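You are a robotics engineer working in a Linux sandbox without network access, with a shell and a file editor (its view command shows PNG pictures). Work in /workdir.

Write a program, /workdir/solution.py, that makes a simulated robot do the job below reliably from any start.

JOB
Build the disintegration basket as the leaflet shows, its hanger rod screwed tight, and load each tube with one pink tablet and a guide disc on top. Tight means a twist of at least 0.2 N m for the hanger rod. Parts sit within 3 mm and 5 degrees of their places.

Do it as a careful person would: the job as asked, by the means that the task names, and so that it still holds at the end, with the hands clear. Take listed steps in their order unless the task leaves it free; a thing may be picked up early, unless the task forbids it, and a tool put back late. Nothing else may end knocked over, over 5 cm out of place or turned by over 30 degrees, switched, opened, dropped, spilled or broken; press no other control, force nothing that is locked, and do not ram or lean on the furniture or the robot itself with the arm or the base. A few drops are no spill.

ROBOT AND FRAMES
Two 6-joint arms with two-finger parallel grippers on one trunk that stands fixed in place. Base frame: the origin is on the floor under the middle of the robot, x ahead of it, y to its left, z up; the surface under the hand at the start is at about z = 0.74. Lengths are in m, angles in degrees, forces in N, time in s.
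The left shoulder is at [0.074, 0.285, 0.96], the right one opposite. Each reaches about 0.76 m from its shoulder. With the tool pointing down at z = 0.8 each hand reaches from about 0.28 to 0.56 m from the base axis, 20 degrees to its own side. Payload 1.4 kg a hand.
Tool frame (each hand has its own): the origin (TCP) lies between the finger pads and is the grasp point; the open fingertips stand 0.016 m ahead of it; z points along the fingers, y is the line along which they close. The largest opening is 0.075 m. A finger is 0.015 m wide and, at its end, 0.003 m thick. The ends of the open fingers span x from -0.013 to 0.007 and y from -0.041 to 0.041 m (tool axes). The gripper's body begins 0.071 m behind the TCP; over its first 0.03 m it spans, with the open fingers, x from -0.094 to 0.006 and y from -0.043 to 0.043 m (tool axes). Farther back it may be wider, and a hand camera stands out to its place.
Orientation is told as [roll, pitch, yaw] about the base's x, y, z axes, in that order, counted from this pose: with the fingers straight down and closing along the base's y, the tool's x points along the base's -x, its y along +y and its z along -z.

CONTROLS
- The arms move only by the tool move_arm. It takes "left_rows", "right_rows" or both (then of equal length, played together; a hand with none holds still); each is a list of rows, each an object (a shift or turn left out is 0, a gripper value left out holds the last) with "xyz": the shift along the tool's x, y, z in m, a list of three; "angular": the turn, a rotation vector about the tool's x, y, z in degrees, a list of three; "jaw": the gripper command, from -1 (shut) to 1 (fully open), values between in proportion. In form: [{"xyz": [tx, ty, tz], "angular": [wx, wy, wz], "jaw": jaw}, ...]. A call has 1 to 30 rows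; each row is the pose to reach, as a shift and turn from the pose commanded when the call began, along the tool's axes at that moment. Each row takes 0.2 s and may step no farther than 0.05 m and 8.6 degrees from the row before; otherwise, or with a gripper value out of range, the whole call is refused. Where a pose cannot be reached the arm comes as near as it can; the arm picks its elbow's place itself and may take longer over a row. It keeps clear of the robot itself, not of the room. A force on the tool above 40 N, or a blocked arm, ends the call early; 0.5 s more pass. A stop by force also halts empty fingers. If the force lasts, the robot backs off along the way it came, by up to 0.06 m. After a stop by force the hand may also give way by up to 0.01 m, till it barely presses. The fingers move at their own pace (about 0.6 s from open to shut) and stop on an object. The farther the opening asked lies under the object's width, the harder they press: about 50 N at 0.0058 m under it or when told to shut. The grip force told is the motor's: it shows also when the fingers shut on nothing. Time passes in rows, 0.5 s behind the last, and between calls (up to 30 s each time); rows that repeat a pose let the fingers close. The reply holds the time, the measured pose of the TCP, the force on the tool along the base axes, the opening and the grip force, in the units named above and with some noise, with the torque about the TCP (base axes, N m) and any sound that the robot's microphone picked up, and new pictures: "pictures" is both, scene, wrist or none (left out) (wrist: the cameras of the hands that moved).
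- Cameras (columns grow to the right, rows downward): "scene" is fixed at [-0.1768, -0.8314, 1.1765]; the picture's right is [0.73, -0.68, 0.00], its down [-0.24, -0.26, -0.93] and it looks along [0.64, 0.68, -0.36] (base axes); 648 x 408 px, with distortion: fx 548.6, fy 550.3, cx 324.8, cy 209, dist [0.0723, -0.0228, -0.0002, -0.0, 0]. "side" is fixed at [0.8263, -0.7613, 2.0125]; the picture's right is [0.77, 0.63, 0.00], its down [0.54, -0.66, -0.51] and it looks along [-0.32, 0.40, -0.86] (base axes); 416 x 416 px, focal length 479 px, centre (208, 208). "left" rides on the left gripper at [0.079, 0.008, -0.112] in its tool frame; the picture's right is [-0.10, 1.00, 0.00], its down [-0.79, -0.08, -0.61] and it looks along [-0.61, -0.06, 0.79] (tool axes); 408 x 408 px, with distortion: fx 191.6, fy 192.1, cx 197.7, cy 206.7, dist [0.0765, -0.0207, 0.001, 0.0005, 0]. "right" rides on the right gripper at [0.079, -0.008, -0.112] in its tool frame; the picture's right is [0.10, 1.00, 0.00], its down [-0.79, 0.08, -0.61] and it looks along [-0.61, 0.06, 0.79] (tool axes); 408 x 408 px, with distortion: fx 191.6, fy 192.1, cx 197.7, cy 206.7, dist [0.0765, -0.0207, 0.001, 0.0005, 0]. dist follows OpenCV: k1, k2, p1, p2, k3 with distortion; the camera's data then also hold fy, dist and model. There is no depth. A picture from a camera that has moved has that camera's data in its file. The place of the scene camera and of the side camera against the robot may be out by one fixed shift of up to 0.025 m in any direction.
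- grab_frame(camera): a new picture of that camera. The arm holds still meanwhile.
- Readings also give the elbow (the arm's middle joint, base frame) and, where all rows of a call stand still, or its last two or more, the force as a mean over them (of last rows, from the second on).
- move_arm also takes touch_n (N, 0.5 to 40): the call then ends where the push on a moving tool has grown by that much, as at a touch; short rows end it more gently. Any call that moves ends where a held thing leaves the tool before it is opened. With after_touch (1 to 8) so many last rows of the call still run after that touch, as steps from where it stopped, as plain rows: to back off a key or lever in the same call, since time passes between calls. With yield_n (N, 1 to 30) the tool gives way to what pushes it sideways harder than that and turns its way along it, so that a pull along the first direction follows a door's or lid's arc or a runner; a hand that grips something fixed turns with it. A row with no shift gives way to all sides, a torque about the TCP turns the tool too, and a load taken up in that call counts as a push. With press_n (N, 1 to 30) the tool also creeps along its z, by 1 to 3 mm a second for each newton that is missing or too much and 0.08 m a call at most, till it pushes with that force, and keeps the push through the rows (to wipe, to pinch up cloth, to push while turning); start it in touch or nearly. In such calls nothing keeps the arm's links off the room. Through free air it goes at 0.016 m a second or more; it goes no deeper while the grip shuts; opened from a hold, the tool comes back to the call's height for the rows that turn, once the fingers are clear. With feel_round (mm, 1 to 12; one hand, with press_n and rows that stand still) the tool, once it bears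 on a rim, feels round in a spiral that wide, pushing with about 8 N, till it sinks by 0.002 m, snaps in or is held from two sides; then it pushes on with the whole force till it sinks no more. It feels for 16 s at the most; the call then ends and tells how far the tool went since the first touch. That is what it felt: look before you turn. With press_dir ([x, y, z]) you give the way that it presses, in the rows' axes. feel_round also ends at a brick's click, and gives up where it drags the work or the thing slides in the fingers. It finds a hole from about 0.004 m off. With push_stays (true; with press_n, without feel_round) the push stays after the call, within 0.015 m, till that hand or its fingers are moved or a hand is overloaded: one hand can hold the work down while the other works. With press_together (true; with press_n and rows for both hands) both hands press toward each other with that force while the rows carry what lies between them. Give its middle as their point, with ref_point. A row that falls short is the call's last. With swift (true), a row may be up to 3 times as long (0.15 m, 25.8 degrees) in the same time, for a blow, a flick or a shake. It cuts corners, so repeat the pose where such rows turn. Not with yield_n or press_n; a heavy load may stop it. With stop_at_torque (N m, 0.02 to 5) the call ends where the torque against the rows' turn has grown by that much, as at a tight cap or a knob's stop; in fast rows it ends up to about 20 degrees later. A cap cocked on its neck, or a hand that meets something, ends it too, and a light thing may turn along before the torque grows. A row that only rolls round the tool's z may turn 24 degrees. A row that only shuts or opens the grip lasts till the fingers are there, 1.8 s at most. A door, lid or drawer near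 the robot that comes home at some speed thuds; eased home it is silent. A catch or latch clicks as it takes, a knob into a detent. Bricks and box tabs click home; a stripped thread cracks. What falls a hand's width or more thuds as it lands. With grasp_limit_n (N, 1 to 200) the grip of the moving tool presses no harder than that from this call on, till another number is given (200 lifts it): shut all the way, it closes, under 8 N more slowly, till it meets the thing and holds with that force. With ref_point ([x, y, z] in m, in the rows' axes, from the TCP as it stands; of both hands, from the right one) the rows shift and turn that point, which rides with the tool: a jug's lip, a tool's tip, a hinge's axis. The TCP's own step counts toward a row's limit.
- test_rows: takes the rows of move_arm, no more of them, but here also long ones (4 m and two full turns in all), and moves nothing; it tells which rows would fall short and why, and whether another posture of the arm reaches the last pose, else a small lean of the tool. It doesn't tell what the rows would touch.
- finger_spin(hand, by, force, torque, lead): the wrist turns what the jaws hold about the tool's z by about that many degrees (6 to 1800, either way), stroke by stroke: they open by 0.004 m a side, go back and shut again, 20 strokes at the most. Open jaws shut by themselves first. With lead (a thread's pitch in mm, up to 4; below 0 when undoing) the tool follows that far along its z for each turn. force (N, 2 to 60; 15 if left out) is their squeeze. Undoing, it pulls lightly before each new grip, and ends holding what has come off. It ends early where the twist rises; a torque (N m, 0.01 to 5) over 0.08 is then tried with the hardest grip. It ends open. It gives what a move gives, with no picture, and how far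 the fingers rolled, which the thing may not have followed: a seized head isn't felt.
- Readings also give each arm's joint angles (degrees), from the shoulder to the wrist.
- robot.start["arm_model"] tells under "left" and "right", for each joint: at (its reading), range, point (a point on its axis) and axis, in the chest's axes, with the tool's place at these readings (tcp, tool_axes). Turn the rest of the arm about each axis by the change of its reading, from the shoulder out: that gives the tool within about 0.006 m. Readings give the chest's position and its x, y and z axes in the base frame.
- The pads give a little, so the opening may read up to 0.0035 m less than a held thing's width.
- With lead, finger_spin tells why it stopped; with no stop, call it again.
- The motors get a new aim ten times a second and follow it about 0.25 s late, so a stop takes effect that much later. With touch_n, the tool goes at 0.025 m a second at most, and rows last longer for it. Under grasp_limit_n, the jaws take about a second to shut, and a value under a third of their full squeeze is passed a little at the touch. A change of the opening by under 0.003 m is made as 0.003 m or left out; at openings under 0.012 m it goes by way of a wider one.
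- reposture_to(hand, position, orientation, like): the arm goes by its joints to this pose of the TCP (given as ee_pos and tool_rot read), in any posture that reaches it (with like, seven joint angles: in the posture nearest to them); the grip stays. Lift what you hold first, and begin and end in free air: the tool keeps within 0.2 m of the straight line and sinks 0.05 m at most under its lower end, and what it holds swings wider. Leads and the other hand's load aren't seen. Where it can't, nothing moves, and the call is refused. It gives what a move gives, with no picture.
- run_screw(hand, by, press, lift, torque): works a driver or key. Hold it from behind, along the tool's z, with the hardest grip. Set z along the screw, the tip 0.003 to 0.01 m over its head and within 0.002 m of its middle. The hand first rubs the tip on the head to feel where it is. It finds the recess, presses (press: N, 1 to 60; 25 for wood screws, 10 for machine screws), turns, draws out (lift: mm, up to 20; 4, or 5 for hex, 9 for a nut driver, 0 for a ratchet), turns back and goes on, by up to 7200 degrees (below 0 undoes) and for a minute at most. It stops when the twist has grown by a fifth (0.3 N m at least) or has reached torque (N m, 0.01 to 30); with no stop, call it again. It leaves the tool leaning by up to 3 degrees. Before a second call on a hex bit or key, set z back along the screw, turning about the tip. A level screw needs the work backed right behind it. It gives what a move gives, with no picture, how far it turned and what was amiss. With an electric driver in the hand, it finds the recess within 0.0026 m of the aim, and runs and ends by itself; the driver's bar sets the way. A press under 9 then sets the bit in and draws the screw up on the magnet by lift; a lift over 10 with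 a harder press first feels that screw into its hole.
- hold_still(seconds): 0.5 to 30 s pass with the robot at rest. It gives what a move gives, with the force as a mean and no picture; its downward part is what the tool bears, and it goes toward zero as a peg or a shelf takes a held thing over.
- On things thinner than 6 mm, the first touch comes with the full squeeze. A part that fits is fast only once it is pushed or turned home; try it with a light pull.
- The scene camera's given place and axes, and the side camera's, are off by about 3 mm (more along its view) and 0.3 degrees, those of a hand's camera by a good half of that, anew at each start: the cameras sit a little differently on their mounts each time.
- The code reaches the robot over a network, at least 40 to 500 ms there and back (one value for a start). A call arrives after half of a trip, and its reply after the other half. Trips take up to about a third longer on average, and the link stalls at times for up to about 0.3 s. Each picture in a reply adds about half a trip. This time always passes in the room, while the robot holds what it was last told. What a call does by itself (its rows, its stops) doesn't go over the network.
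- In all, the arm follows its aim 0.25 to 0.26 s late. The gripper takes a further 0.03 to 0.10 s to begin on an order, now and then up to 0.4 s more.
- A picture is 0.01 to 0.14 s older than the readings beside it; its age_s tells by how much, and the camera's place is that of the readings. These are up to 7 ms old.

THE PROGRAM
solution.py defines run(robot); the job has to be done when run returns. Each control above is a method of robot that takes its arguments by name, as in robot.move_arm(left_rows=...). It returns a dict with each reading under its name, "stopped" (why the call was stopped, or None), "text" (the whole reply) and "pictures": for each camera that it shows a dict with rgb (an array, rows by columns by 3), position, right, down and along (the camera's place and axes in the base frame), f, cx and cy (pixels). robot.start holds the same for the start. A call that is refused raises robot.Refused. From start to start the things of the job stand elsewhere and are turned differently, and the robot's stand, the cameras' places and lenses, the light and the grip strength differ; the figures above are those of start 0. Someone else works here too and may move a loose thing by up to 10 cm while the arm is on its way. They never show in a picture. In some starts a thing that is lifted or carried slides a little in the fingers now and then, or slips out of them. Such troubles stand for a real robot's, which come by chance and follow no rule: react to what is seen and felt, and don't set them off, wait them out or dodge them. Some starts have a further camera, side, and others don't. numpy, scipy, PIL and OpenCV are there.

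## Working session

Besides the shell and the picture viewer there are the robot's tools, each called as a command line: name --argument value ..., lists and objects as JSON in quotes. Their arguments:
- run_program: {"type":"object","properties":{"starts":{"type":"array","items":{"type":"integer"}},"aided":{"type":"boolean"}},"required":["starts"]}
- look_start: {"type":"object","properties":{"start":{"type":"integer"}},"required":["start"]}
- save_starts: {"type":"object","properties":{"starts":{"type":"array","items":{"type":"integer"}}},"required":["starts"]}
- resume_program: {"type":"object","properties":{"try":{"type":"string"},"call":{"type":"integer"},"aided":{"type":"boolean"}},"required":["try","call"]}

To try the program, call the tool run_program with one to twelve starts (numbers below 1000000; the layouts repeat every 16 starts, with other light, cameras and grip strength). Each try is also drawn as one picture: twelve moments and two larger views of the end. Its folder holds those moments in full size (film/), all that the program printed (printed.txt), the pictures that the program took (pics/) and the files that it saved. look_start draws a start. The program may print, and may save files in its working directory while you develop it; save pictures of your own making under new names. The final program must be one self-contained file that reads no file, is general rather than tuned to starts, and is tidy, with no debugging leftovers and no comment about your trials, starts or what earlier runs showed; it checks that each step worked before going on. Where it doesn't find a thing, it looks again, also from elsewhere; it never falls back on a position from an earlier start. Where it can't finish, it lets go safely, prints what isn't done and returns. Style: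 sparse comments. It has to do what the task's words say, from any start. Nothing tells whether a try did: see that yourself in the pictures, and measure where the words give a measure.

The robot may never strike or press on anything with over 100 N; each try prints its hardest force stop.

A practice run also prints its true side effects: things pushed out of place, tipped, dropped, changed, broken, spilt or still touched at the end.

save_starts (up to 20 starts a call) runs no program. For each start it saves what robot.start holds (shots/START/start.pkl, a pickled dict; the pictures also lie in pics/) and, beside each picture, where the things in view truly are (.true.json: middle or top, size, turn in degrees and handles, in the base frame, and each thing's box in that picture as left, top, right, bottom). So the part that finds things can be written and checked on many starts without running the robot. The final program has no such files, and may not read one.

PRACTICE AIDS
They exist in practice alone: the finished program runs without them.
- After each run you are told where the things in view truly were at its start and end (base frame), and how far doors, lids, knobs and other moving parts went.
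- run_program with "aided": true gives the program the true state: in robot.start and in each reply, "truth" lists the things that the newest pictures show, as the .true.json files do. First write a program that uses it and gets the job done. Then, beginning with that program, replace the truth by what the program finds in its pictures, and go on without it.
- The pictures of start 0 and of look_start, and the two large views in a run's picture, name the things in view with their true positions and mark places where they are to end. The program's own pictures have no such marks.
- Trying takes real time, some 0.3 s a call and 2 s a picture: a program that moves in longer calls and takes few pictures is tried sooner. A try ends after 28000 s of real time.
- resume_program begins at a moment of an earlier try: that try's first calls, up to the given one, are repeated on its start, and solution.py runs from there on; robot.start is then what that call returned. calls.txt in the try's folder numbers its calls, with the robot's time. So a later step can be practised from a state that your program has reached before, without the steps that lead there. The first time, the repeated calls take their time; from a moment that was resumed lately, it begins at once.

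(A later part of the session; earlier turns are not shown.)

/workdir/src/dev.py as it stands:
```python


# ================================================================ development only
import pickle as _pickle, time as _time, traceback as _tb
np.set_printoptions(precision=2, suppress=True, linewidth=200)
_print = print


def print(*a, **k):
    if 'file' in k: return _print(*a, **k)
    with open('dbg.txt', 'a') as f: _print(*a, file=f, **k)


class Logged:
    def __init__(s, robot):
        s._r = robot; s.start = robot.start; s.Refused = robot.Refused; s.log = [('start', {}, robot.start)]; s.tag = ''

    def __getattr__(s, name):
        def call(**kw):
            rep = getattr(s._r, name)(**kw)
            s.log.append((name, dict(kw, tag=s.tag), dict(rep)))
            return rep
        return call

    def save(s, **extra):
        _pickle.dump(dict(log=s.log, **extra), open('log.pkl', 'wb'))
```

run_program --starts '[33]' --aided true

```text
start 33: the program ran to its end; ended at 519 s after 280 calls; force stops 0; side effects: none; picture: runs/012_start33/film.png
truly, at the start (base frame, m): basket tube middle [0.637, 0.297, 0.779], turned 123.0 degrees; pink test tablet middle [0.325, 0.004, 0.743], turned 130.0 degrees; guide disc middle [0.389, -0.171, 0.759], turned -77.0 degrees; basket tube middle [0.428, 0.116, 0.779], turned 140.0 degrees; pink test tablet middle [0.528, -0.242, 0.743], turned 159.0 degrees; guide disc middle [0.399, -0.216, 0.759], turned -77.0 degrees; basket tube middle [0.596, -0.061, 0.779], turned 158.0 degrees; pink test tablet middle [0.503, -0.126, 0.743], turned 41.0 degrees; guide disc middle [0.41, -0.261, 0.759], turned -77.0 degrees; basket tube middle [0.52, 0.389, 0.779], turned 62.0 degrees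; pink test tablet middle [0.373, -0.252, 0.749], turned -6.0 degrees; guide disc middle [0.42, -0.306, 0.759], turned -77.0 degrees; basket tube middle [0.276, 0.033, 0.779], turned -45.0 degrees; pink test tablet middle [0.266, -0.331, 0.743], turned -142.0 degrees; guide disc middle [0.43, -0.351, 0.759], turned -77.0 degrees; basket tube middle [0.5, 0.103, 0.779], turned -65.0 degrees
truly, at the end (base frame, m): basket tube middle [0.45, 0.021, 0.799], turned 123.0 degrees; pink test tablet middle [0.325, 0.004, 0.743], turned 130.0 degrees; guide disc middle [0.389, -0.171, 0.759], turned -77.0 degrees; basket tube middle [0.478, 0.006, 0.799], turned 89.0 degrees; pink test tablet middle [0.528, -0.242, 0.743], turned 159.0 degrees; guide disc middle [0.399, -0.216, 0.759], turned -77.0 degrees; basket tube middle [0.451, -0.041, 0.799], turned 168.0 degrees; pink test tablet middle [0.503, -0.126, 0.743], turned 41.0 degrees; guide disc middle [0.41, -0.261, 0.759], turned -77.0 degrees; basket tube middle [0.423, -0.026, 0.799], turned 21.0 degrees; pink test tablet middle [0.373, -0.252, 0.749], turned -6.0 degrees; guide disc middle [0.42, -0.306, 0.759], turned -77.0 degrees; basket tube middle [0.478, -0.026, 0.799], turned -75.0 degrees; pink test tablet middle [0.266, -0.331, 0.743], turned -142.0 degrees; guide disc middle [0.43, -0.351, 0.759], turned -77.0 degrees; basket tube middle [0.424, 0.006, 0.799], turned -125.0 degrees
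```

```bash
cd /workdir && sed -n '/^TUBE 4/,/^TUBE 3/p' runs/012_start33/dbg.txt | tr -s ' '; grep -v creep runs/012_start33/dbg.txt | sed -n '/^TUBE 3/,$p' | tr -s ' '
```

```text
TUBE 4
 go left 2 -0.005 [ 240. 400. 1000.] [ 30. -5. 105. 81. 0. 0.]
 go right 2 -0.002 [266. 28. 848.] [ 57. 14. 125. 6. -3. -3.]
 sight tube 0.66 63 [ 0.89 2. -1.22]
 creep [-0.19 -0.93 0.24] lead [-0.39 -1.57 -2.45] rot [ 0.23 -0.26 -0.22] 0.0 
 creep [ 0.83 0.24 -0.46] lead [-0.2 -0.64 -2.69] rot [ 0.22 -0.25 -0.34] 0.12 
 creep [ 0.22 -0.6 -0.1 ] lead [-1.03 -0.88 -2.23] rot [ 0.12 -0.2 -0.32] 0.3 
 creep [0.63 0.37 0.25] lead [-1.24 -0.28 -2.13] rot [ 0.21 -0.25 -0.32] 0.3 
 creep T [ 0.42 -0.04 -0.76] lead [-1.88 -0.65 -2.38] rot [ 0.12 -0.2 -0.32] 0.3 
 sight tube 0.66 123 [ 0.06 -0.27 0.19]
 width 0.0245 20.7
 creep [-2.58 -3.92 -7.47] lead [-1.88 -0.65 -2.38] rot [-0.74 0.44 -0.3 ] 0.19 
 go right 2 -0.002 [465. -28. 923.] [34. 28. 87. 30. 2. 3.]
 load 0.51 37 [-0.47 0.2 -0.51] [ 0.15 0.58 -0.1 ]
 base 0.99 157 [-0.06 -0.6 0.61] [0.03 0.04 0.05] 0.0
 creep [0.34 1.33 1.63] lead [ 0.97 -0.89 0.54] rot [ 0.09 -0.05 -0.08] 0.0 
 creep [ 0.24 -1.63 1.23] lead [ 0.63 -2.22 -1.1 ] rot [ 0.02 -0.08 -0.14] 0.0 
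 creep [ 1.23 -1.11 0.87] lead [ 0.39 -0.6 -2.33] rot [ 0.07 -0.16 -0.16] 0.12 
 creep [ 0.85 -1.47 -0.26] lead [-0.84 0.51 -3.2 ] rot [ 0.07 -0.16 -0.2 ] 0.16 
 creep [ 0.4 -1.37 -0.28] lead [-1.69 1.98 -2.94] rot [ 0.07 -0.15 -0.14] 0.3 
 creep [-1.09 0.15 -1.2 ] lead [-2.09 3.35 -2.66] rot [ 0.01 -0.07 -0.14] 0.3 
 creep [-1.23 0.17 -1.7 ] lead [-1. 3.21 -2.66] rot [-0.04 0.01 -0.07] 0.23 
 creep [ 0.16 1.06 -2.62] lead [ 0.52 3. -2.66] rot [ 0.01 -0.07 -0.08] 0.14 
 creep [-0.05 0.94 -2.83] lead [ 0.37 1.94 -2.66] rot [-0.04 0.02 -0.08] 0.04 
 creep [-0.03 0.99 -2.62] lead [ 0.43 0.71 -2.66] rot [ 0.01 -0.07 -0.04] 0.0 
 creep [-0.44 0.53 -3.32] lead [ 0.47 -0.59 -2.66] rot [-0.04 0.02 -0.04] 0.0 
 creep [-0.34 0.43 -3.32] lead [ 0.9 -1.12 -2.66] rot [-0.04 0.02 -0.04] 0.0 
 load 0.64 44 [-0.01 -0.12 0.27] [ 0.13 -0.09 -0.09]
 base 0.88 216 [-0.25 -0.72 0.57] [0.07 0.1 0.02] 0.0
 creep T [ 1.17 -1.12 0.27] lead [ 1.43 -1.78 -2.66] rot [-0.18 -0.2 -0.11] 0.0 
 creep T [ 2.84 -0.2 2.47] lead [ 1.43 -1.78 -2.66] rot [ 0.09 -0.63 -0.18] 0.07 
 creep T [2.47 1. 4.56] lead [ 1.43 -1.78 -2.66] rot [ 0.29 -0.5 0.02] 0.05 
 creep [-0.08 -1.66 -6.31] lead [ 1.43 -1.78 -2.66] rot [-0.3 0.5 -0.06] 0.0 
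TUBE 5
 go right 2 -0.002 [ 227. -400. 1000.] [-30. -6. 106. 80. 0. 0.]
 go left 2 -0.0013 [416. 118. 848.] [-27. 14. 124. 7. 2. 2.]
 sight tube 0.58 52 [ 0.91 -0.56 -1.75]
 creep [ 0.01 0.39 -0.17] lead [-0.61 0.04 -2.37] rot [-0.01 -0.27 -0.06] 0.0 
 creep [ 0.64 -0.58 -0.6 ] lead [-0.61 -0.35 -2.2 ] rot [-0.02 -0.13 -0.11] 0.0 
 creep [ 0.22 -0.3 0.37] lead [-1.26 0.22 -1.6 ] rot [-0.02 -0.13 -0.13] 0.01 
 creep [-0.22 -0.05 0.46] lead [-1.48 0.52 -1.98] rot [-0.02 -0.13 -0.14] 0.03 
 creep T [-0.11 -0.15 0.42] lead [-1.26 0.57 -2.43] rot [-0.06 -0.21 -0.11] 0.0 
 sight tube 0.62 112 [ 0.67 -0.39 -0.56]
 width 0.0251 20.9
 creep [-5.32 1.9 -7.68] lead [-1.26 0.57 -2.43] rot [ 0.29 0.58 -0.18] 0.11 
 go left 2 -0.001 [468. 12. 924.] [-30. 35. 73. 47. 27. 44.]
 load 0.6 42 [-0.07 -0.03 -0.32] [-0.2 -0.13 0.15]
 base 0.93 182 [0.44 0.01 0.48] [ 0.03 0.17 -0.04] 0.0
 creep [ 0.48 -0.54 2.63] lead [ 0.61 -0.6 0.44] rot [-0.13 -0.29 0.05] 0.08 
 creep [-0.31 0.48 0.66] lead [ 0.13 -0.06 -2.19] rot [-0.11 -0.36 0.18] 0.0 
 creep [ 1.5 -0.2 0.3] lead [ 0.44 -0.54 -2.85] rot [-0.09 -0.44 0.18] 0.06 
 creep [-0.32 0.39 -0.97] lead [-1.06 -0.34 -3.14] rot [-0.12 -0.28 0.12] 0.01 
 creep [-0.39 0.6 -0.16] lead [-0.74 -0.73 -2.18] rot [-0.03 -0.19 0.17] 0.0 
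 creep [-0.39 0.6 -0.16] lead [-0.34 -1.33 -2.01] rot [-0.03 -0.19 0.17] 0.0 
 creep [-0.61 -0.15 -1.27] lead [ 0.21 -2.18 -2.01] rot [ 0.06 -0.09 0.11] 0.0 
 creep [ 0.39 -0.73 -0.49] lead [ 0.82 -2.03 -2.01] rot [ 0.07 -0.17 0.06] 0.0 
 creep [ 0.42 -0.68 -0.39] lead [ 0.43 -1.3 -2.01] rot [ 0.08 -0.17 0.13] 0.03 
 creep [-1.68 0.16 -2.23] lead [-0.15 -0.37 -2.01] rot [0.13 0.08 0.06] 0.13 
 creep [-1.46 -0.05 -2.23] lead [ 1.53 -0.53 -2.01] rot [ 0.13 0.08 -0.01] 0.2 
 creep [ 0.93 -1.38 -1.48] lead [ 3.29 -0.46 -2.01] rot [ 0.06 -0.09 -0.03] 0.24 
 load 0.59 41 [ 0.43 -0.13 -0.33] [ 0.2 0.16 -0.14]
 base 0.88 203 [0.56 0.19 0.54] [ 0.04 0.19 -0.02] 0.24
 creep [ 0.47 -0.97 -1.31] lead [ 2.36 0.92 -2.01] rot [ 0.17 0.16 -0.03] 0.21 
 creep [-0.12 -0.27 -2.19] lead [ 1.9 1.89 -0.71] rot [ 0.26 0.17 -0.12] 0.3 
 load 0.59 41 [ 0.19 0.14 -0.22] [-0.24 0.4 0.17]
 base 0.87 202 [ 0.66 -0.06 0.69] [ 0.06 0.18 -0.02] 0.3
 creep T [-0.55 0.96 -1.47] lead [ 2.01 2.17 -0.71] rot [ 0.58 -0.04 -0.12] 0.3 
 creep T [0.75 0.21 1.36] lead [ 2.01 2.17 -0.71] rot [ 0.42 -0.31 -0.1 ] 0.25 
 creep T [ 0.44 -0.34 3.05] lead [ 2.01 2.17 -0.71] rot [ 0.22 -0.33 -0.12] 0.28 
 creep [-1.19 0.77 -6.76] lead [ 2.01 2.17 -0.71] rot [ 0.2 0.59 -0.03] 0.3 
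TUBE 3
TUBE 3
 go left 2 -0.002 [ 240. 400. 1000.] [ 30. -5. 105. 81. 0. 0.]
 go right 2 -0.002 [584. -63. 848.] [25. 54. 61. 30. 3. 4.]
 sight tube 0.51 49 [ 0.37 -0.41 -2.25]
 sight tube 0.52 99 [-0.29 -0.04 0.61]
 width 0.0248 21.4
 go right 3 -0.0014 [439. -43. 922.] [34. 22. 96. 27. 2. 4.]
 load 0.51 37 [-0.64 0.05 0.42] [ 0.18 -0.12 -0.12]
 base 0.93 181 [ 0.31 -0.63 0.68] [0.05 0.19 0.09] 0.0
 load 0.5 36 [ 0.6 -0.16 -0.41] [ 0.27 0.25 -0.19]
 base 0.9 179 [-0.15 -0.91 0.34] [0.11 0.16 0.06] 0.29
 load 0.5 36 [ 0.45 -0.08 -0.6 ] [ 0.09 0.17 -0.06]
 base 0.91 181 [-0.21 -0.58 0.37] [0.11 0.19 0.21] 0.04
 load 0.63 45 [-0.07 -0.06 -0.12] [ 0.06 -0.14 -0.04]
 base 0.89 176 [-0.2 -0.48 0.31] [0.15 0.15 0.1 ] 0.26
 load 0.54 39 [ 0.13 -0.08 -0.03] [-0.03 0.35 0.01]
 base 0.93 184 [-0. -0.8 0.45] [0.17 0.16 0.11] 0.19
TUBE 2
 go right 2 -0.0019 [ 227. -400. 1000.] [-30. -6. 106. 80. 0. 0.]
 go left 2 -0.002 [509. 389. 848.] [ 11. 25. 109. 11. 1. 1.]
 sight tube 0.56 54 [ 2.21 0.1 -1.09]
 sight tube 0.61 117 [ 0.05 -0.2 0.09]
 width 0.0248 20.9
 go left 3 -0.002 [410. -22. 923.] [-45. 23. 92. 30. -8. -12.]
 load 0.59 42 [ 1. 0.15 -0.32] [-0.11 0.28 0.07]
 base 0.88 138 [0.14 0.14 0.73] [0.13 0.13 0.01] 0.0
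 load 0.61 42 [ 0.3 0.02 -0.51] [-0.13 -0.39 0.09]
 base 0.85 148 [0.78 0.96 0.33] [0.01 0.08 0.01] 0.09
 load 0.64 46 [ 0.21 -0.2 -0.18] [ 0.19 0.32 -0.14]
 base 0.84 147 [ 0.54 -0.03 0.37] [0.12 0.16 0.01] 0.0
 load 0.57 39 [ 0.15 0.11 -0.28] [-0.09 -0.36 0.06]
 base 0.86 150 [0.58 0.12 0.38] [ 0.06 0.13 -0.02] 0.0
TUBE 1
 go left 3 -0.0004 [489. 104. 848.] [-25. 27. 105. 13. -3. -5.]
 sight tube 0.54 52 [ 1.52 -0.31 -1.96]
 sight tube 0.54 104 [ 0.23 -0.08 -0.16]
 width 0.0245 21.1
 go left 3 -0.0001 [415. 10. 925.] [-34. 24. 89. 40. 26. 40.]
 load 0.58 42 [ 0.79 -0.13 -0.09] [-0.04 0.22 0.02]
 base 0.86 107 [ 0.46 -0.27 0.54] [ 0.1 0.09 -0.11] 0.0
 load 0.56 39 [ 0.32 0.43 -0.44] [-0.27 0.04 0.22]
 base 0.86 137 [0.69 0.55 0.13] [0.03 0.23 0.03] 0.16
TUBE 0
 go left 3 -0.0007 [625. 297. 858.] [-0. 43. 80. 17. -0. -0.]
 sight tube 0.53 51 [ 2.15 0.09 -1.57]
 sight tube 0.49 94 [-0.04 0.17 0.17]
 width 0.0251 22.3
 go left 3 -0.002 [437. 21. 932.] [-43. 23. 92. 34. -25. -36.]
 load 0.49 37 [ 0.65 0.72 -0.14] [-0.21 1.07 0.19]
 base 0.74 62 [-0.02 -0.01 0.48] [-0.03 0.21 0.1 ] 0.0
 load 0.45 32 [ 0.19 -0.06 -0.62] [ 0.12 0.21 -0.11]
 base 0.68 81 [0.37 0.38 0.17] [-0.06 0.12 0.05] 0.23
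 load 0.49 35 [ 0.46 -0.29 -0.64] [ 0.13 0.34 -0.13]
 base 0.69 82 [ 0.16 -0.3 0.61] [-0.06 0.09 -0.02] 0.25
 load 0.31 22 [-0.02 -0.01 -0.34] [-0.03 -0.57 0.02]
 base 0.72 84 [ 0.07 -0.35 0.47] [-0.05 0.11 -0.02] 0.04
 load 0.42 30 [ 0.25 -0.24 -0.32] [ 0.17 0.02 -0.16]
 base 0.7 82 [-0.04 -0.23 0.65] [-0.04 0.09 0.04] 0.06
DUMP s1.pkl 252
 go left 3 -0.002 [307. 173. 805.] [-27. -0. 151. -0. 2. 2.]
 sight top plate 0.93 185 [ 0.47 -0.29 -0.4 ]
 sight top plate 0.83 298 [ 0.65 -0.28 -1.05]
 width 0.0248 22.1
 go left 3 -0.002 [439. -8. 888.] [-39. 32. 86. 33. 1. 1.]
 load 0.78 125 [ 1.02 0.04 -0.73] [-0. 0.36 -0.02]
 base 0.7 71 [ 0.32 -0.1 0.49] [ 0.07 0.23 -0.01] 0.0
 load 0.8 128 [-0.06 0.03 0. ] [-0.09 -0.18 -0.14]
 base 0.7 71 [ 0.56 -0.18 0.73] [0. 0.1 0.04] 0.29
lid 0.1708542713567839 [ 2.58 -1.31 1.45 31.25 -14.26 -9.83]
DUMP s2.pkl 280
```

```bash
cd /workdir; ls; ls src runs; wc -l src/*.py; cat build.py
```

```text
build.py
cache.py
dev
e.py
err0.py
fing.py
fite.py
fitk.py
fitp.py
fitp2.py
fitt.py
fr.py
maps.py
mont.py
off.py
pics
runs
shots
solution.py
src
start0
sub.py
t.py
t1.py
t10.py
t11.py
t12.py
t13.py
t14.py
t15.py
t16.py
t17.py
t18.py
t19.py
t2.py
t3.py
t4.py
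t5.py
t6.py
t7.py
t8.py
t9.py
up.py
v
runs:
002_start0
003_start0
004_start0
005_start0
006_start16
006_start17
006_start18
006_start19
007_start20
007_start21
007_start22
007_start23
007_start24
007_start25
007_start26
007_start27
007_start28
007_start29
007_start30
007_start31
008_start17
008_start22
008_start26
009_start33
010_start33
011_start33
012_start33

src:
dev.py
p1_base.py
p2_view.py
p3_arm.py
p4_calib.py
p5_find.py
p6_plan.py
p7_job.py
p8_hand.py
x_1.py
x_2.py
x_cal.py
x_survey.py
   26 src/dev.py
  181 src/p1_base.py
  278 src/p2_view.py
  145 src/p3_arm.py
   85 src/p4_calib.py
  207 src/p5_find.py
  215 src/p6_plan.py
  145 src/p7_job.py
  100 src/p8_hand.py
   50 src/x_1.py
   15 src/x_2.py
   39 src/x_cal.py
   20 src/x_survey.py
 1506 total
import sys,glob,re
parts=sorted(glob.glob('src/p[0-9]*.py'))
final=sys.argv[1]=='final'
extra=[] if final else ['src/dev.py']+['src/'+a+'.py' for a in sys.argv[1:]]
s=''.join(open(f).read() for f in parts+extra)
if final: s=''.join(l for l in s.splitlines(True) if not l.rstrip().endswith('#D'))
open('solution.py','w').write(s)
compile(s,'solution.py','exec')
```

```bash
cd /workdir; cat src/p1_base.py src/p2_view.py
```

```text
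"""Builds the disintegration basket and loads its tubes, guided by the two hand cameras.

Poses are 4x4 matrices in the base frame, lengths in metres, angles in radians.
"""
import itertools
from contextlib import suppress
from functools import cached_property
from types import SimpleNamespace

import cv2
import numpy as np
from scipy import ndimage
from scipy.optimize import least_squares
from scipy.spatial.transform import Rotation

DEG = np.pi / 180
MM = 1e-3
X, Y, Z = 0, 1, 2

TABLE = 0.74
PLATE_R, HOLE_RING = 48 * MM, 31 * MM
PLATE_Z = TABLE + 26 * MM
POCKET_DEPTH, RECESS_DEPTH = 6 * MM, 4 * MM
TUBE_R, TUBE_LEN = 13 * MM, 77.5 * MM
LID_THICK, HUB_R, HUB_HEIGHT = 9 * MM, 12.3 * MM, 15 * MM
TABLET_R, TABLET_THICK = 6 * MM, 6 * MM
DISC_R, DISC_THICK = 10.35 * MM, 9.5 * MM
ROD_R, ROD_LEN, KNOB_R, KNOB_HEIGHT, BUTTON_HEIGHT = 6 * MM, 85 * MM, 13 * MM, 15.5 * MM, 18 * MM
HOLDER, DISC_RACK = (60 * MM, 60 * MM, 40 * MM), (270 * MM, 110 * MM, 6 * MM)
RAIL_OFFSET = 30 * MM
HOLE_ANGLES = (90 + 60 * np.arange(6)) * DEG
HOLES = HOLE_RING * np.c_[np.cos(HOLE_ANGLES), np.sin(HOLE_ANGLES), np.zeros(6)]


class Setback(Exception):
    """A step did not work out; it may be tried again."""


# ---------------------------------------------------------------- geometry

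def rot(axis, angle):
    i, j = (axis + 1) % 3, (axis + 2) % 3
    T = np.tile(np.eye(4), np.shape(angle) + (1, 1))
    T[..., i, i] = T[..., j, j] = np.cos(angle)
    T[..., j, i] = np.sin(angle)
    T[..., i, j] = -np.sin(angle)
    return T


def at(p):
    T = np.tile(np.eye(4), np.shape(p)[:-1] + (1, 1))
    T[..., :3, 3] = p
    return T


def shift(x=0., y=0., z=0.):
    return at(np.stack(np.broadcast_arrays(x, y, z), -1))


def twist(v):
    """Pose from a shift and a rotation vector."""
    v = np.asarray(v, float)
    T = at(v[..., :3])
    T[..., :3, :3] = Rotation.from_rotvec(v[..., 3:]).as_matrix()
    return T


def untwist(T):
    return np.concatenate([T[..., :3, 3], Rotation.from_matrix(T[..., :3, :3]).as_rotvec()], -1)


def carry(T, points):
    return points @ np.swapaxes(T[..., :3, :3], -1, -2) + T[..., None, :3, 3]


def norm(v):
    return np.linalg.norm(v, axis=-1)


def unit(v):
    return v / norm(v)[..., None]


def wrap(angle, period=2 * np.pi):
    return (angle + period / 2) % period - period / 2


def bearing(v):
    return np.arctan2(v[..., 1], v[..., 0])


def grid(*axes):
    return [a.ravel() for a in np.meshgrid(*axes, indexing='ij')]


inv = np.linalg.inv
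DOWN = np.diag([-1., 1., -1., 1.])


def facing(yaw, lean):
    """Tool orientation with the fingers leaning from straight down toward the direction yaw."""
    return rot(Z, yaw) @ rot(Y, -lean) @ DOWN


# ---------------------------------------------------------------- the arms

UPPER_ARM, FOREARM, ELBOW_BEND, WRIST = 0.264, 0.2523, 0.24, 0.0742
WRIST_TO_TCP = np.array([0.044, 0, 0.1664])
JOINT_LOW = np.array([-148, -88, 2, -88, -88, -118]) * DEG
JOINT_HIGH = np.array([148, 118, 175, 88, 88, 118]) * DEG
MAX_OPENING = 75 * MM
CAMERA_MOUNT = {
    'left': shift(0.079, 0.0078, -0.113) @ rot(Z, 95.59 * DEG) @ rot(X, -37.74 * DEG),
    'right': shift(0.0793, -0.0082, -0.1116) @ rot(Z, 84.41 * DEG) @ rot(X, -37.72 * DEG)}


def link_frames(q):
    q = np.moveaxis(q, -1, 0)
    elbow = rot(Z, q[0]) @ shift(x=0.02) @ rot(Y, q[1]) @ shift(z=UPPER_ARM)
    forearm = elbow @ rot(Y, q[2] - ELBOW_BEND) @ shift(z=FOREARM)
    wrist = forearm @ rot(Y, q[3] + ELBOW_BEND) @ shift(z=WRIST)
    return elbow, forearm, wrist, wrist @ rot(X, q[4]) @ rot(Z, q[5]) @ at(WRIST_TO_TCP)


def forward(q):
    """Tool poses in the frame of the arm's root."""
    return link_frames(q)[-1]


def inverse(T):
    """Joint angles for tool poses; NaN where the arm is too short."""
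    w = T[..., :3, 3] - T[..., :3, :3] @ WRIST_TO_TCP
    swing = bearing(w)
    M = rot(Z, -swing) @ T
    dip = np.arctan2(M[..., 0, 2], M[..., 2, 2]) % (2 * np.pi)
    N = rot(Y, -dip) @ M
    r = norm(w[..., :2]) - 0.02 - WRIST * np.sin(dip)
    z = w[..., 2] - WRIST * np.cos(dip)
    c = (r * r + z * z - UPPER_ARM ** 2 - FOREARM ** 2) / (2 * UPPER_ARM * FOREARM)
    bend = np.arccos(np.where(abs(c) <= 1, c, np.nan))
    shoulder = np.arctan2(r, z) - np.arctan2(FOREARM * np.sin(bend), UPPER_ARM + FOREARM * np.cos(bend))
    elbow = bend + ELBOW_BEND
    return np.stack([swing, shoulder, elbow, dip - shoulder - elbow,
                     np.arctan2(-N[..., 1, 2], N[..., 2, 2]), np.arctan2(-N[..., 0, 1], N[..., 0, 0])], -1)


def sag(q):
    """How far the shoulder and the wrist give under the arm's own weight."""
    dip = q[..., 1:4].sum(-1)
    out = np.zeros(np.shape(q))
    out[..., 1] = (0.2 + 0.35 * np.sin(q[..., 1])) * DEG
    out[..., 3] = 0.55 * np.sin(dip) * DEG
    out[..., 4] = 0.34 * np.cos(dip) * np.sin(q[..., 4]) * DEG
    return out


def finger_points():
    """Surface points of one finger; y counts outward from its pad."""
    points = []
    for z in (16, 13, 10, 6, 2, -3, -9, -16, -25, -36, -50, -64, -78):
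        back = np.interp(z, (-50, -14, 10, 16), (-94, -38, -13, -7))
        thick = np.interp(z, (-55, -19, -10, 0, 16), (29, 10.3, 6.8, 4.7, 3))
        xs = np.linspace(back, 7.5, int((7.5 - back) / (5 if z > -5 else 11)) + 2)
        points += [(x, y, z) for x in xs for y in (0, thick)]
    return np.array(points) * MM


def palm_balls():
    """Balls (x, y, z, radius) round the gripper's body and its camera."""
    balls = [(x, y, z, 12) for x in (-84, -64, -44, -24, -4) for y in (-36, -12, 12, 36) for z in (-80, -96)]
    balls += [(-44, 0, z, 34) for z in (-120, -145, -170)]
    balls += [(x, 0, -125, 9) for x in (0, 20, 40, 60)] + [(87, y, -122, 16) for y in (-8, 8)]
    return np.array(balls, float) * MM


FINGER, PALM = finger_points(), palm_balls()


def hand_balls(opening):
    finger = np.c_[FINGER + [0, opening / 2, 0], np.zeros(len(FINGER))]
    return np.vstack([finger, finger * [1, -1, 1, 1], PALM])


# ---------------------------------------------------------------- pictures

def sample(image, uv, mode=cv2.INTER_LINEAR):
    uv = np.asarray(uv, np.float32)
    flat = uv.reshape(-1, uv.shape[-2], 2)
    values = cv2.remap(image, flat, None, mode, borderMode=cv2.BORDER_REPLICATE)
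    return values.reshape(uv.shape[:-1] + image.shape[2:])


def is_teal(rgb):
    r, g, b = np.moveaxis(cv2.blur(rgb, (3, 3)), -1, 0)
    return (r < 0.6 * g) & (g > 0.52 * b) & (g < 1.05 * b) & (b > 0.2 * np.median(b))


def is_blue(colour):
    return (colour[..., 2] > 1.45 * colour[..., 1]) & (colour[..., 2] > 0.8)


class View:
    """One picture of a hand camera. Its pose follows the arm's calibration."""

    def __init__(self, arm, picture):
        self.arm, self.opening = arm, arm.opening
        self.rgb = picture['rgb'].astype(np.float32)
        self.focal = np.array([picture['f'], picture.get('fy', picture['f'])])
        self.centre = np.array([picture['cx'], picture['cy']])
        self.dist = np.array(picture.get('dist', np.zeros(5)), float)
        given = at(picture['position'])
        given[:3, :3] = Rotation.from_matrix(np.transpose([picture[k] for k in ('right', 'down', 'along')])).as_matrix()
        self.reading = inverse(at(-arm.told_root) @ given @ inv(CAMERA_MOUNT[arm.side]))
        self.reading[0] -= arm.slack
        self.update()
        self.open_sky = self.not_hidden_by_hand()

    @cached_property
    def colour(self):
        """The picture with the bench top as (1, 1, 1)."""
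        some = cv2.blur(self.rgb, (3, 3))[20:260:3, ::3][self.open_sky[20:260:3, ::3] > 0] + 0.01
        relative = some / self.arm.bench_colour
        hue = np.ptp(relative, axis=1) / relative.mean(1)
        return self.rgb / np.median(some[hue <= max(0.15, np.quantile(hue, 0.2))], 0)

    @cached_property
    def grey(self):
        return self.colour.mean(2)

    @property
    def relief(self):
        """The same, for edges that may be bright on either side."""
        return self.grey

    @cached_property
    def green(self):
        """The tint of the glass: on grey it looks green, on the blue rack pale. NaN where it cannot be told."""
        colour = cv2.GaussianBlur(self.colour, (0, 0), 0.8)
        green = colour @ np.float32([-0.5, 1, -0.5])
        blue = cv2.morphologyEx(is_blue(colour).astype(np.uint8), cv2.MORPH_CLOSE, np.ones((25, 25), np.uint8))
        unclear = cv2.dilate(blue | is_teal(self.colour), np.ones((7, 7), np.uint8)) > 0
        level = np.clip(128 + 400 * np.where(unclear, 0, green), 0, 255).astype(np.uint8)
        green = np.where(unclear, np.nan, green - (cv2.medianBlur(level, 91) - np.float32(127.5)) / 400)
        rack = cv2.erode(blue, np.ones((5, 5), np.uint8)) > 0
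        if rack.any():
            pale = colour[rack, 0] / (colour[rack, 2] + 0.01)
            green[rack] = 0.3 * (pale - np.median(pale))
        return green

    @cached_property
    def pink(self):
        return self.colour @ np.float32([1, -1, 0])

    def update(self):
        self.tool = self.arm.pose(self.arm.to_true(self.reading))
        self.pose = self.tool @ self.arm.mount
        self.eye = self.pose[:3, 3]

    def image_of(self, local):
        x, y = np.moveaxis(local[..., :2] / np.maximum(local[..., 2:], 0.3 * norm(local)[..., None]), -1, 0)
        k1, k2, p1, p2 = self.dist[:4]
        r = x * x + y * y
        gain = 1 + k1 * np.minimum(r, 2.5) + k2 * np.minimum(r, 2.5) ** 2
        return np.stack([x * gain + 2 * p1 * x * y + p2 * (r + 2 * x * x),
                         y * gain + p1 * (r + 2 * y * y) + 2 * p2 * x * y], -1) * self.focal + self.centre

    def pixel(self, points):
        return self.image_of((points - self.eye) @ self.pose[:3, :3])

    def ray(self, uv):
        K = np.array([[self.focal[0], 0, self.centre[0]], [0, self.focal[1], self.centre[1]], [0, 0, 1]])
        flat = cv2.undistortPoints(np.array(uv, float).reshape(-1, 1, 2), K, self.dist)[:, 0]
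        return unit(np.c_[flat, np.ones(len(flat))] @ self.pose[:3, :3].T).reshape(np.shape(uv)[:-1] + (3,))

    def at_height(self, uv, z):
        d = self.ray(uv)
        return self.eye + d * ((z - self.eye[2]) / np.minimum(d[..., 2], -0.02))[..., None]

    def not_hidden_by_hand(self):
        mask = np.zeros(self.rgb.shape[:2], np.uint8)
        mask[2:-2, 2:-2] = 1
        finger = FINGER + [0, self.opening / 2, 0]
        body = np.transpose(grid((-0.094, 0.008), (-0.052, 0.052), (-0.058, -0.15)))
        parts = [finger[(finger[:, 2] >= low) & (finger[:, 2] <= high)] * [1, side, 1]
                 for side in (-1, 1) for low, high in ((-0.017, 1), (-1, -0.015))]
        for part in parts + [body]:
            uv = self.image_of(carry(inv(self.arm.mount), part))
            cv2.fillConvexPoly(mask, cv2.convexHull(uv.round().astype(np.int32)), 0)
        return cv2.erode(mask, np.ones((5, 5), np.uint8))

    def shows(self, points):
        return sample(self.open_sky, self.pixel(np.atleast_2d(points)), cv2.INTER_NEAREST) > 0

    def plan(self, image, xs, ys, z):
        """The picture laid onto a level plane, and where that plane is in view."""
        uv = self.pixel(np.stack(np.broadcast_arrays(xs[:, None], ys[None, :], z), -1))
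        return sample(image, uv), sample(self.open_sky, uv, cv2.INTER_NEAREST) > 0


# ---------------------------------------------------------------- fitting outlines to pictures

FAINTEST = {'grey': 0.025, 'relief': 0.035, 'green': 0.012, 'pink': 0.05}


def circle(centre, radius, count, eye):
    """Points, tangents and outward normals of a level circle, and which points face the eye."""
    a = (np.arange(count) + 0.5) * 2 * np.pi / count
    out = np.c_[np.cos(a), np.sin(a), 0 * a]
    points = np.asarray(centre) + radius * out
    return points, np.cross([0, 0, 1.], out), out, ((eye - points) * out).sum(1) > 0


def outline(*pieces):
    """Joins pieces (points, tangents, directions to the darker side, which of them to keep)."""
    return [np.concatenate([piece[k][piece[3]] for piece in pieces]) for k in range(3)]


def behind_post(points, eye, centre, radius, low, high):
    """Which points an upright cylinder hides from the eye."""
    heights = np.linspace(low, high, 8)[:, None]
    t = np.clip((heights - points[:, 2]) / (eye[2] - points[:, 2]), 0, 1)[..., None]
    crossing = points + t * (eye - points)
    return ((norm(crossing[..., :2] - centre[:2]) < radius) & (t[..., 0] > 0)).any(0)


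def find_edges(view, channel, T, points, tangents, darker, reach):
    """Searches across each point of an outline for a step in a channel, or a bright line if it has no dark side."""
    image = getattr(view, channel)
    uv, along, across = (view.pixel(carry(T, points + 1e-4 * d)) for d in (0, tangents, darker))
    along = unit(along - uv + 1e-12)
    normal = along[:, ::-1] * [-1, 1]
    normal *= np.where(((across - uv) * normal).sum(1) < 0, -1, 1)[:, None]
    steps = np.arange(-reach - 2, reach + 2.01, 0.5)
    line = uv[:, None] + normal[:, None] * steps[:, None]
    profile = sum(sample(image, line + k * along[:, None], cv2.INTER_CUBIC) for k in (-0.8, 0, 0.8)) / 3
    known = ~np.isnan(profile[:, len(steps) // 2])
    ridge = profile[:, 4:-4] - (profile[:, :-8] + profile[:, 8:]) / 2
    response = np.where(norm(darker)[:, None] > 0, profile[:, 3:-5] - profile[:, 5:-3], ridge / 2)
    response = np.nan_to_num(abs(response) if channel == 'relief' else response)
    before, here, after = response[:, :-2], response[:, 1:-1], response[:, 2:]
    steps = steps[5:-5]
    peaks = np.where((here >= before) & (here > after), here, 0)
    best = np.arange(len(uv)), (peaks * np.exp(-0.5 * (steps / reach) ** 2)).argmax(1)
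    offset = steps[best[1]] + (before - after)[best] / (4 * np.minimum((before - 2 * here + after)[best], -1e-6))
    seen = known & (sample(view.open_sky, uv, cv2.INTER_NEAREST) > 0)
    found = seen & (peaks[best] > FAINTEST[channel])
    return SimpleNamespace(view=view, points=points[found], uv=(uv + normal * offset[:, None])[found], normal=normal[found],
                           is_step=(norm(darker[found]) > 0) & (channel != 'relief'), sought=seen.sum())


class Fit:
    """The pose of an outline that best matches some pictures, held near a guess by slack (in its own axes)."""

    GLOW = 0.3  # pixels by which bright faces may look larger than they are

    def __init__(self, views, shape, guess, slack, reaches=(4, 3, 2, 1.5)):
        slack = np.diag(slack) if np.ndim(slack) == 1 else slack
        x = np.zeros(7)
        probes = np.vstack([np.zeros(6), np.eye(6) * 1e-5])
        for reach in reaches:
            T = guess @ twist(slack @ x[:6])
            edges = [find_edges(view, channel, T, *lines, reach) for view in views
                     for channel, lines in shape(carry(inv(T), view.eye[None])[0]).items()]
            glow = self.GLOW * np.concatenate([e.is_step for e in edges])
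            for _ in range(3):
                T = guess @ twist(slack @ x[:6] + probes)
                errors = np.hstack([((e.view.pixel(carry(T, e.points)) - e.uv) * e.normal).sum(-1) for e in edges])
                miss = errors[0] + glow * x[6]
                slope = np.vstack([slack.T @ (errors[1:] - errors[0]) * 1e5, glow])
                weighted = slope / (1 + (miss / (0.25 * reach)) ** 2) / 0.6 ** 2
                information = weighted @ slope.T + np.eye(7)
                x -= np.linalg.solve(information, weighted @ miss + x)
        self.pose = guess @ twist(slack @ x[:6])
        self.place = self.pose[:3, 3]
        self.spread = slack @ inv(information)[:6, :6] @ slack.T
        self.edges, self.miss = edges, miss  #D
        self.count = int((abs(miss) < 0.7).sum())
        self.quality = self.count / max(sum(e.sought for e in edges), 1)


def slack(across, up, tilt, spin):
    return [across * MM, across * MM, up * MM, tilt * DEG, tilt * DEG, spin * DEG]


def slack_about(frame, amounts):
    """Slack along and about the axes of a frame that is given in the fitted thing's own."""
    return untwist(frame @ twist(np.diag(amounts) * 1e-3) @ inv(frame)).T * 1e3


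def hole_rims(eye, near_radius, far_radius, far_drop, holes=HOLES):
    for centre in holes:
        points, tangents, out, near = circle(centre, near_radius, 24, eye)
        points[~near] = centre + far_radius * out[~near] - [0, 0, far_drop]
        yield points, tangents, -out, np.ones(24, bool)


def base_shape(eye, open_holes=HOLES):
    """The lower plate on its stand, about the middle of the plate's top."""
    points, tangents, out, near = circle((0, 0, 0), PLATE_R, 72, eye)
    points[near, 2] = -6.4 * MM
    pieces = [(points, tangents, out, np.ones(72, bool)), *hole_rims(eye, 13.95 * MM, 13.4 * MM, 1 * MM, open_holes)]
    for x, y in itertools.product((-63 * MM, 63 * MM), repeat=2):
        pieces.append(circle((x, y, -14.7 * MM), 4 * MM, 10, eye)[:3] + (np.ones(10, bool),))
    return {'grey': outline(*pieces)}


def lid_shape(eye):
    """The top plate, about the middle of its flat top."""
    pieces = [circle((0, 0, 0), PLATE_R, 72, eye)[:3] + (np.ones(72, bool),)]
    pieces += hole_rims(eye, 11.7 * MM, 10.7 * MM, 1.5 * MM)
    seen = [~behind_post(piece[0], eye, np.zeros(3), HUB_R + MM, 0, HUB_HEIGHT) for piece in pieces]
    return {'grey': outline(*[piece[:3] + (keep,) for piece, keep in zip(pieces, seen)])}


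def cylinder_pieces(eye, radius, low, high, count):
    """The silhouette of a cylinder along z."""
    for z, end_in_view in ((low, eye[2] < low), (high, eye[2] > high)):
        points, tangents, out, near = circle((0, 0, z), radius, count, eye)
        yield points, tangents, unit(out + [0, 0, 1 if z == high else -1]), near != end_in_view
    zs = np.linspace(low, high, int(count * (high - low) / (2 * np.pi * radius)) + 3)[1:-1]
    for side in (-1, 1):
        angle = bearing(eye) + side * np.arccos(min(radius / norm(eye[:2]), 1))
        out = np.tile([np.cos(angle), np.sin(angle), 0], (len(zs), 1))
        yield radius * out + np.outer(zs, [0, 0, 1]), 0 * out + [0, 0, 1], out, np.full(len(zs), norm(eye[:2]) > 1.3 * radius)


def box_shape(size):
    """The silhouette of a dark box."""
    def shape(eye):
        half, pieces = np.array(size) / 2, []
        for axis, a, b in itertools.product(range(3), (-1, 1), (-1, 1)):
            i, j = (axis + 1) % 3, (axis + 2) % 3
            points = np.zeros((min(int(size[axis] / 0.005), 16), 3))
            points[:, axis] = np.linspace(-0.88, 0.88, len(points)) * half[axis]
            points[:, i], points[:, j] = a * half[i], b * half[j]
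            inward = 0 * points - a * np.eye(3)[i] - b * np.eye(3)[j]
            on_outline = (a * eye[i] > half[i]) != (b * eye[j] > half[j])
            pieces.append((points, 0 * points + np.eye(3)[axis], inward, np.full(len(points), on_outline)))
        return {'grey': outline(*pieces)}
    return shape


def tube_shape(eye):
    rings = [circle((0, 0, z), 12 * MM, 24, eye) for z in (-TUBE_LEN / 2, TUBE_LEN / 2)]
    return {'green': outline(*cylinder_pieces(eye, TUBE_R, -TUBE_LEN / 2, TUBE_LEN / 2, 16)),
            'grey': outline(*[(points, tangents, 0 * out, np.ones(24, bool)) for points, tangents, out, _ in rings])}


def tablet_shape(eye):
    return {'pink': outline(*cylinder_pieces(eye, TABLET_R, -TABLET_THICK / 2, TABLET_THICK / 2, 20))}


def rod_shape(eye):
    shaft = list(cylinder_pieces(eye, ROD_R, -ROD_LEN, -KNOB_R * eye[2] / norm(eye[:2]) - 2 * MM, 24))
    return {'relief': outline(*cylinder_pieces(eye, KNOB_R, 0, KNOB_HEIGHT, 28), shaft[0], *shaft[2:])}


def disc_shape(eye):
    return {'grey': outline(circle((0, 0, DISC_THICK / 2), DISC_R, 28, eye)[:3] + (np.ones(28, bool),))}
```

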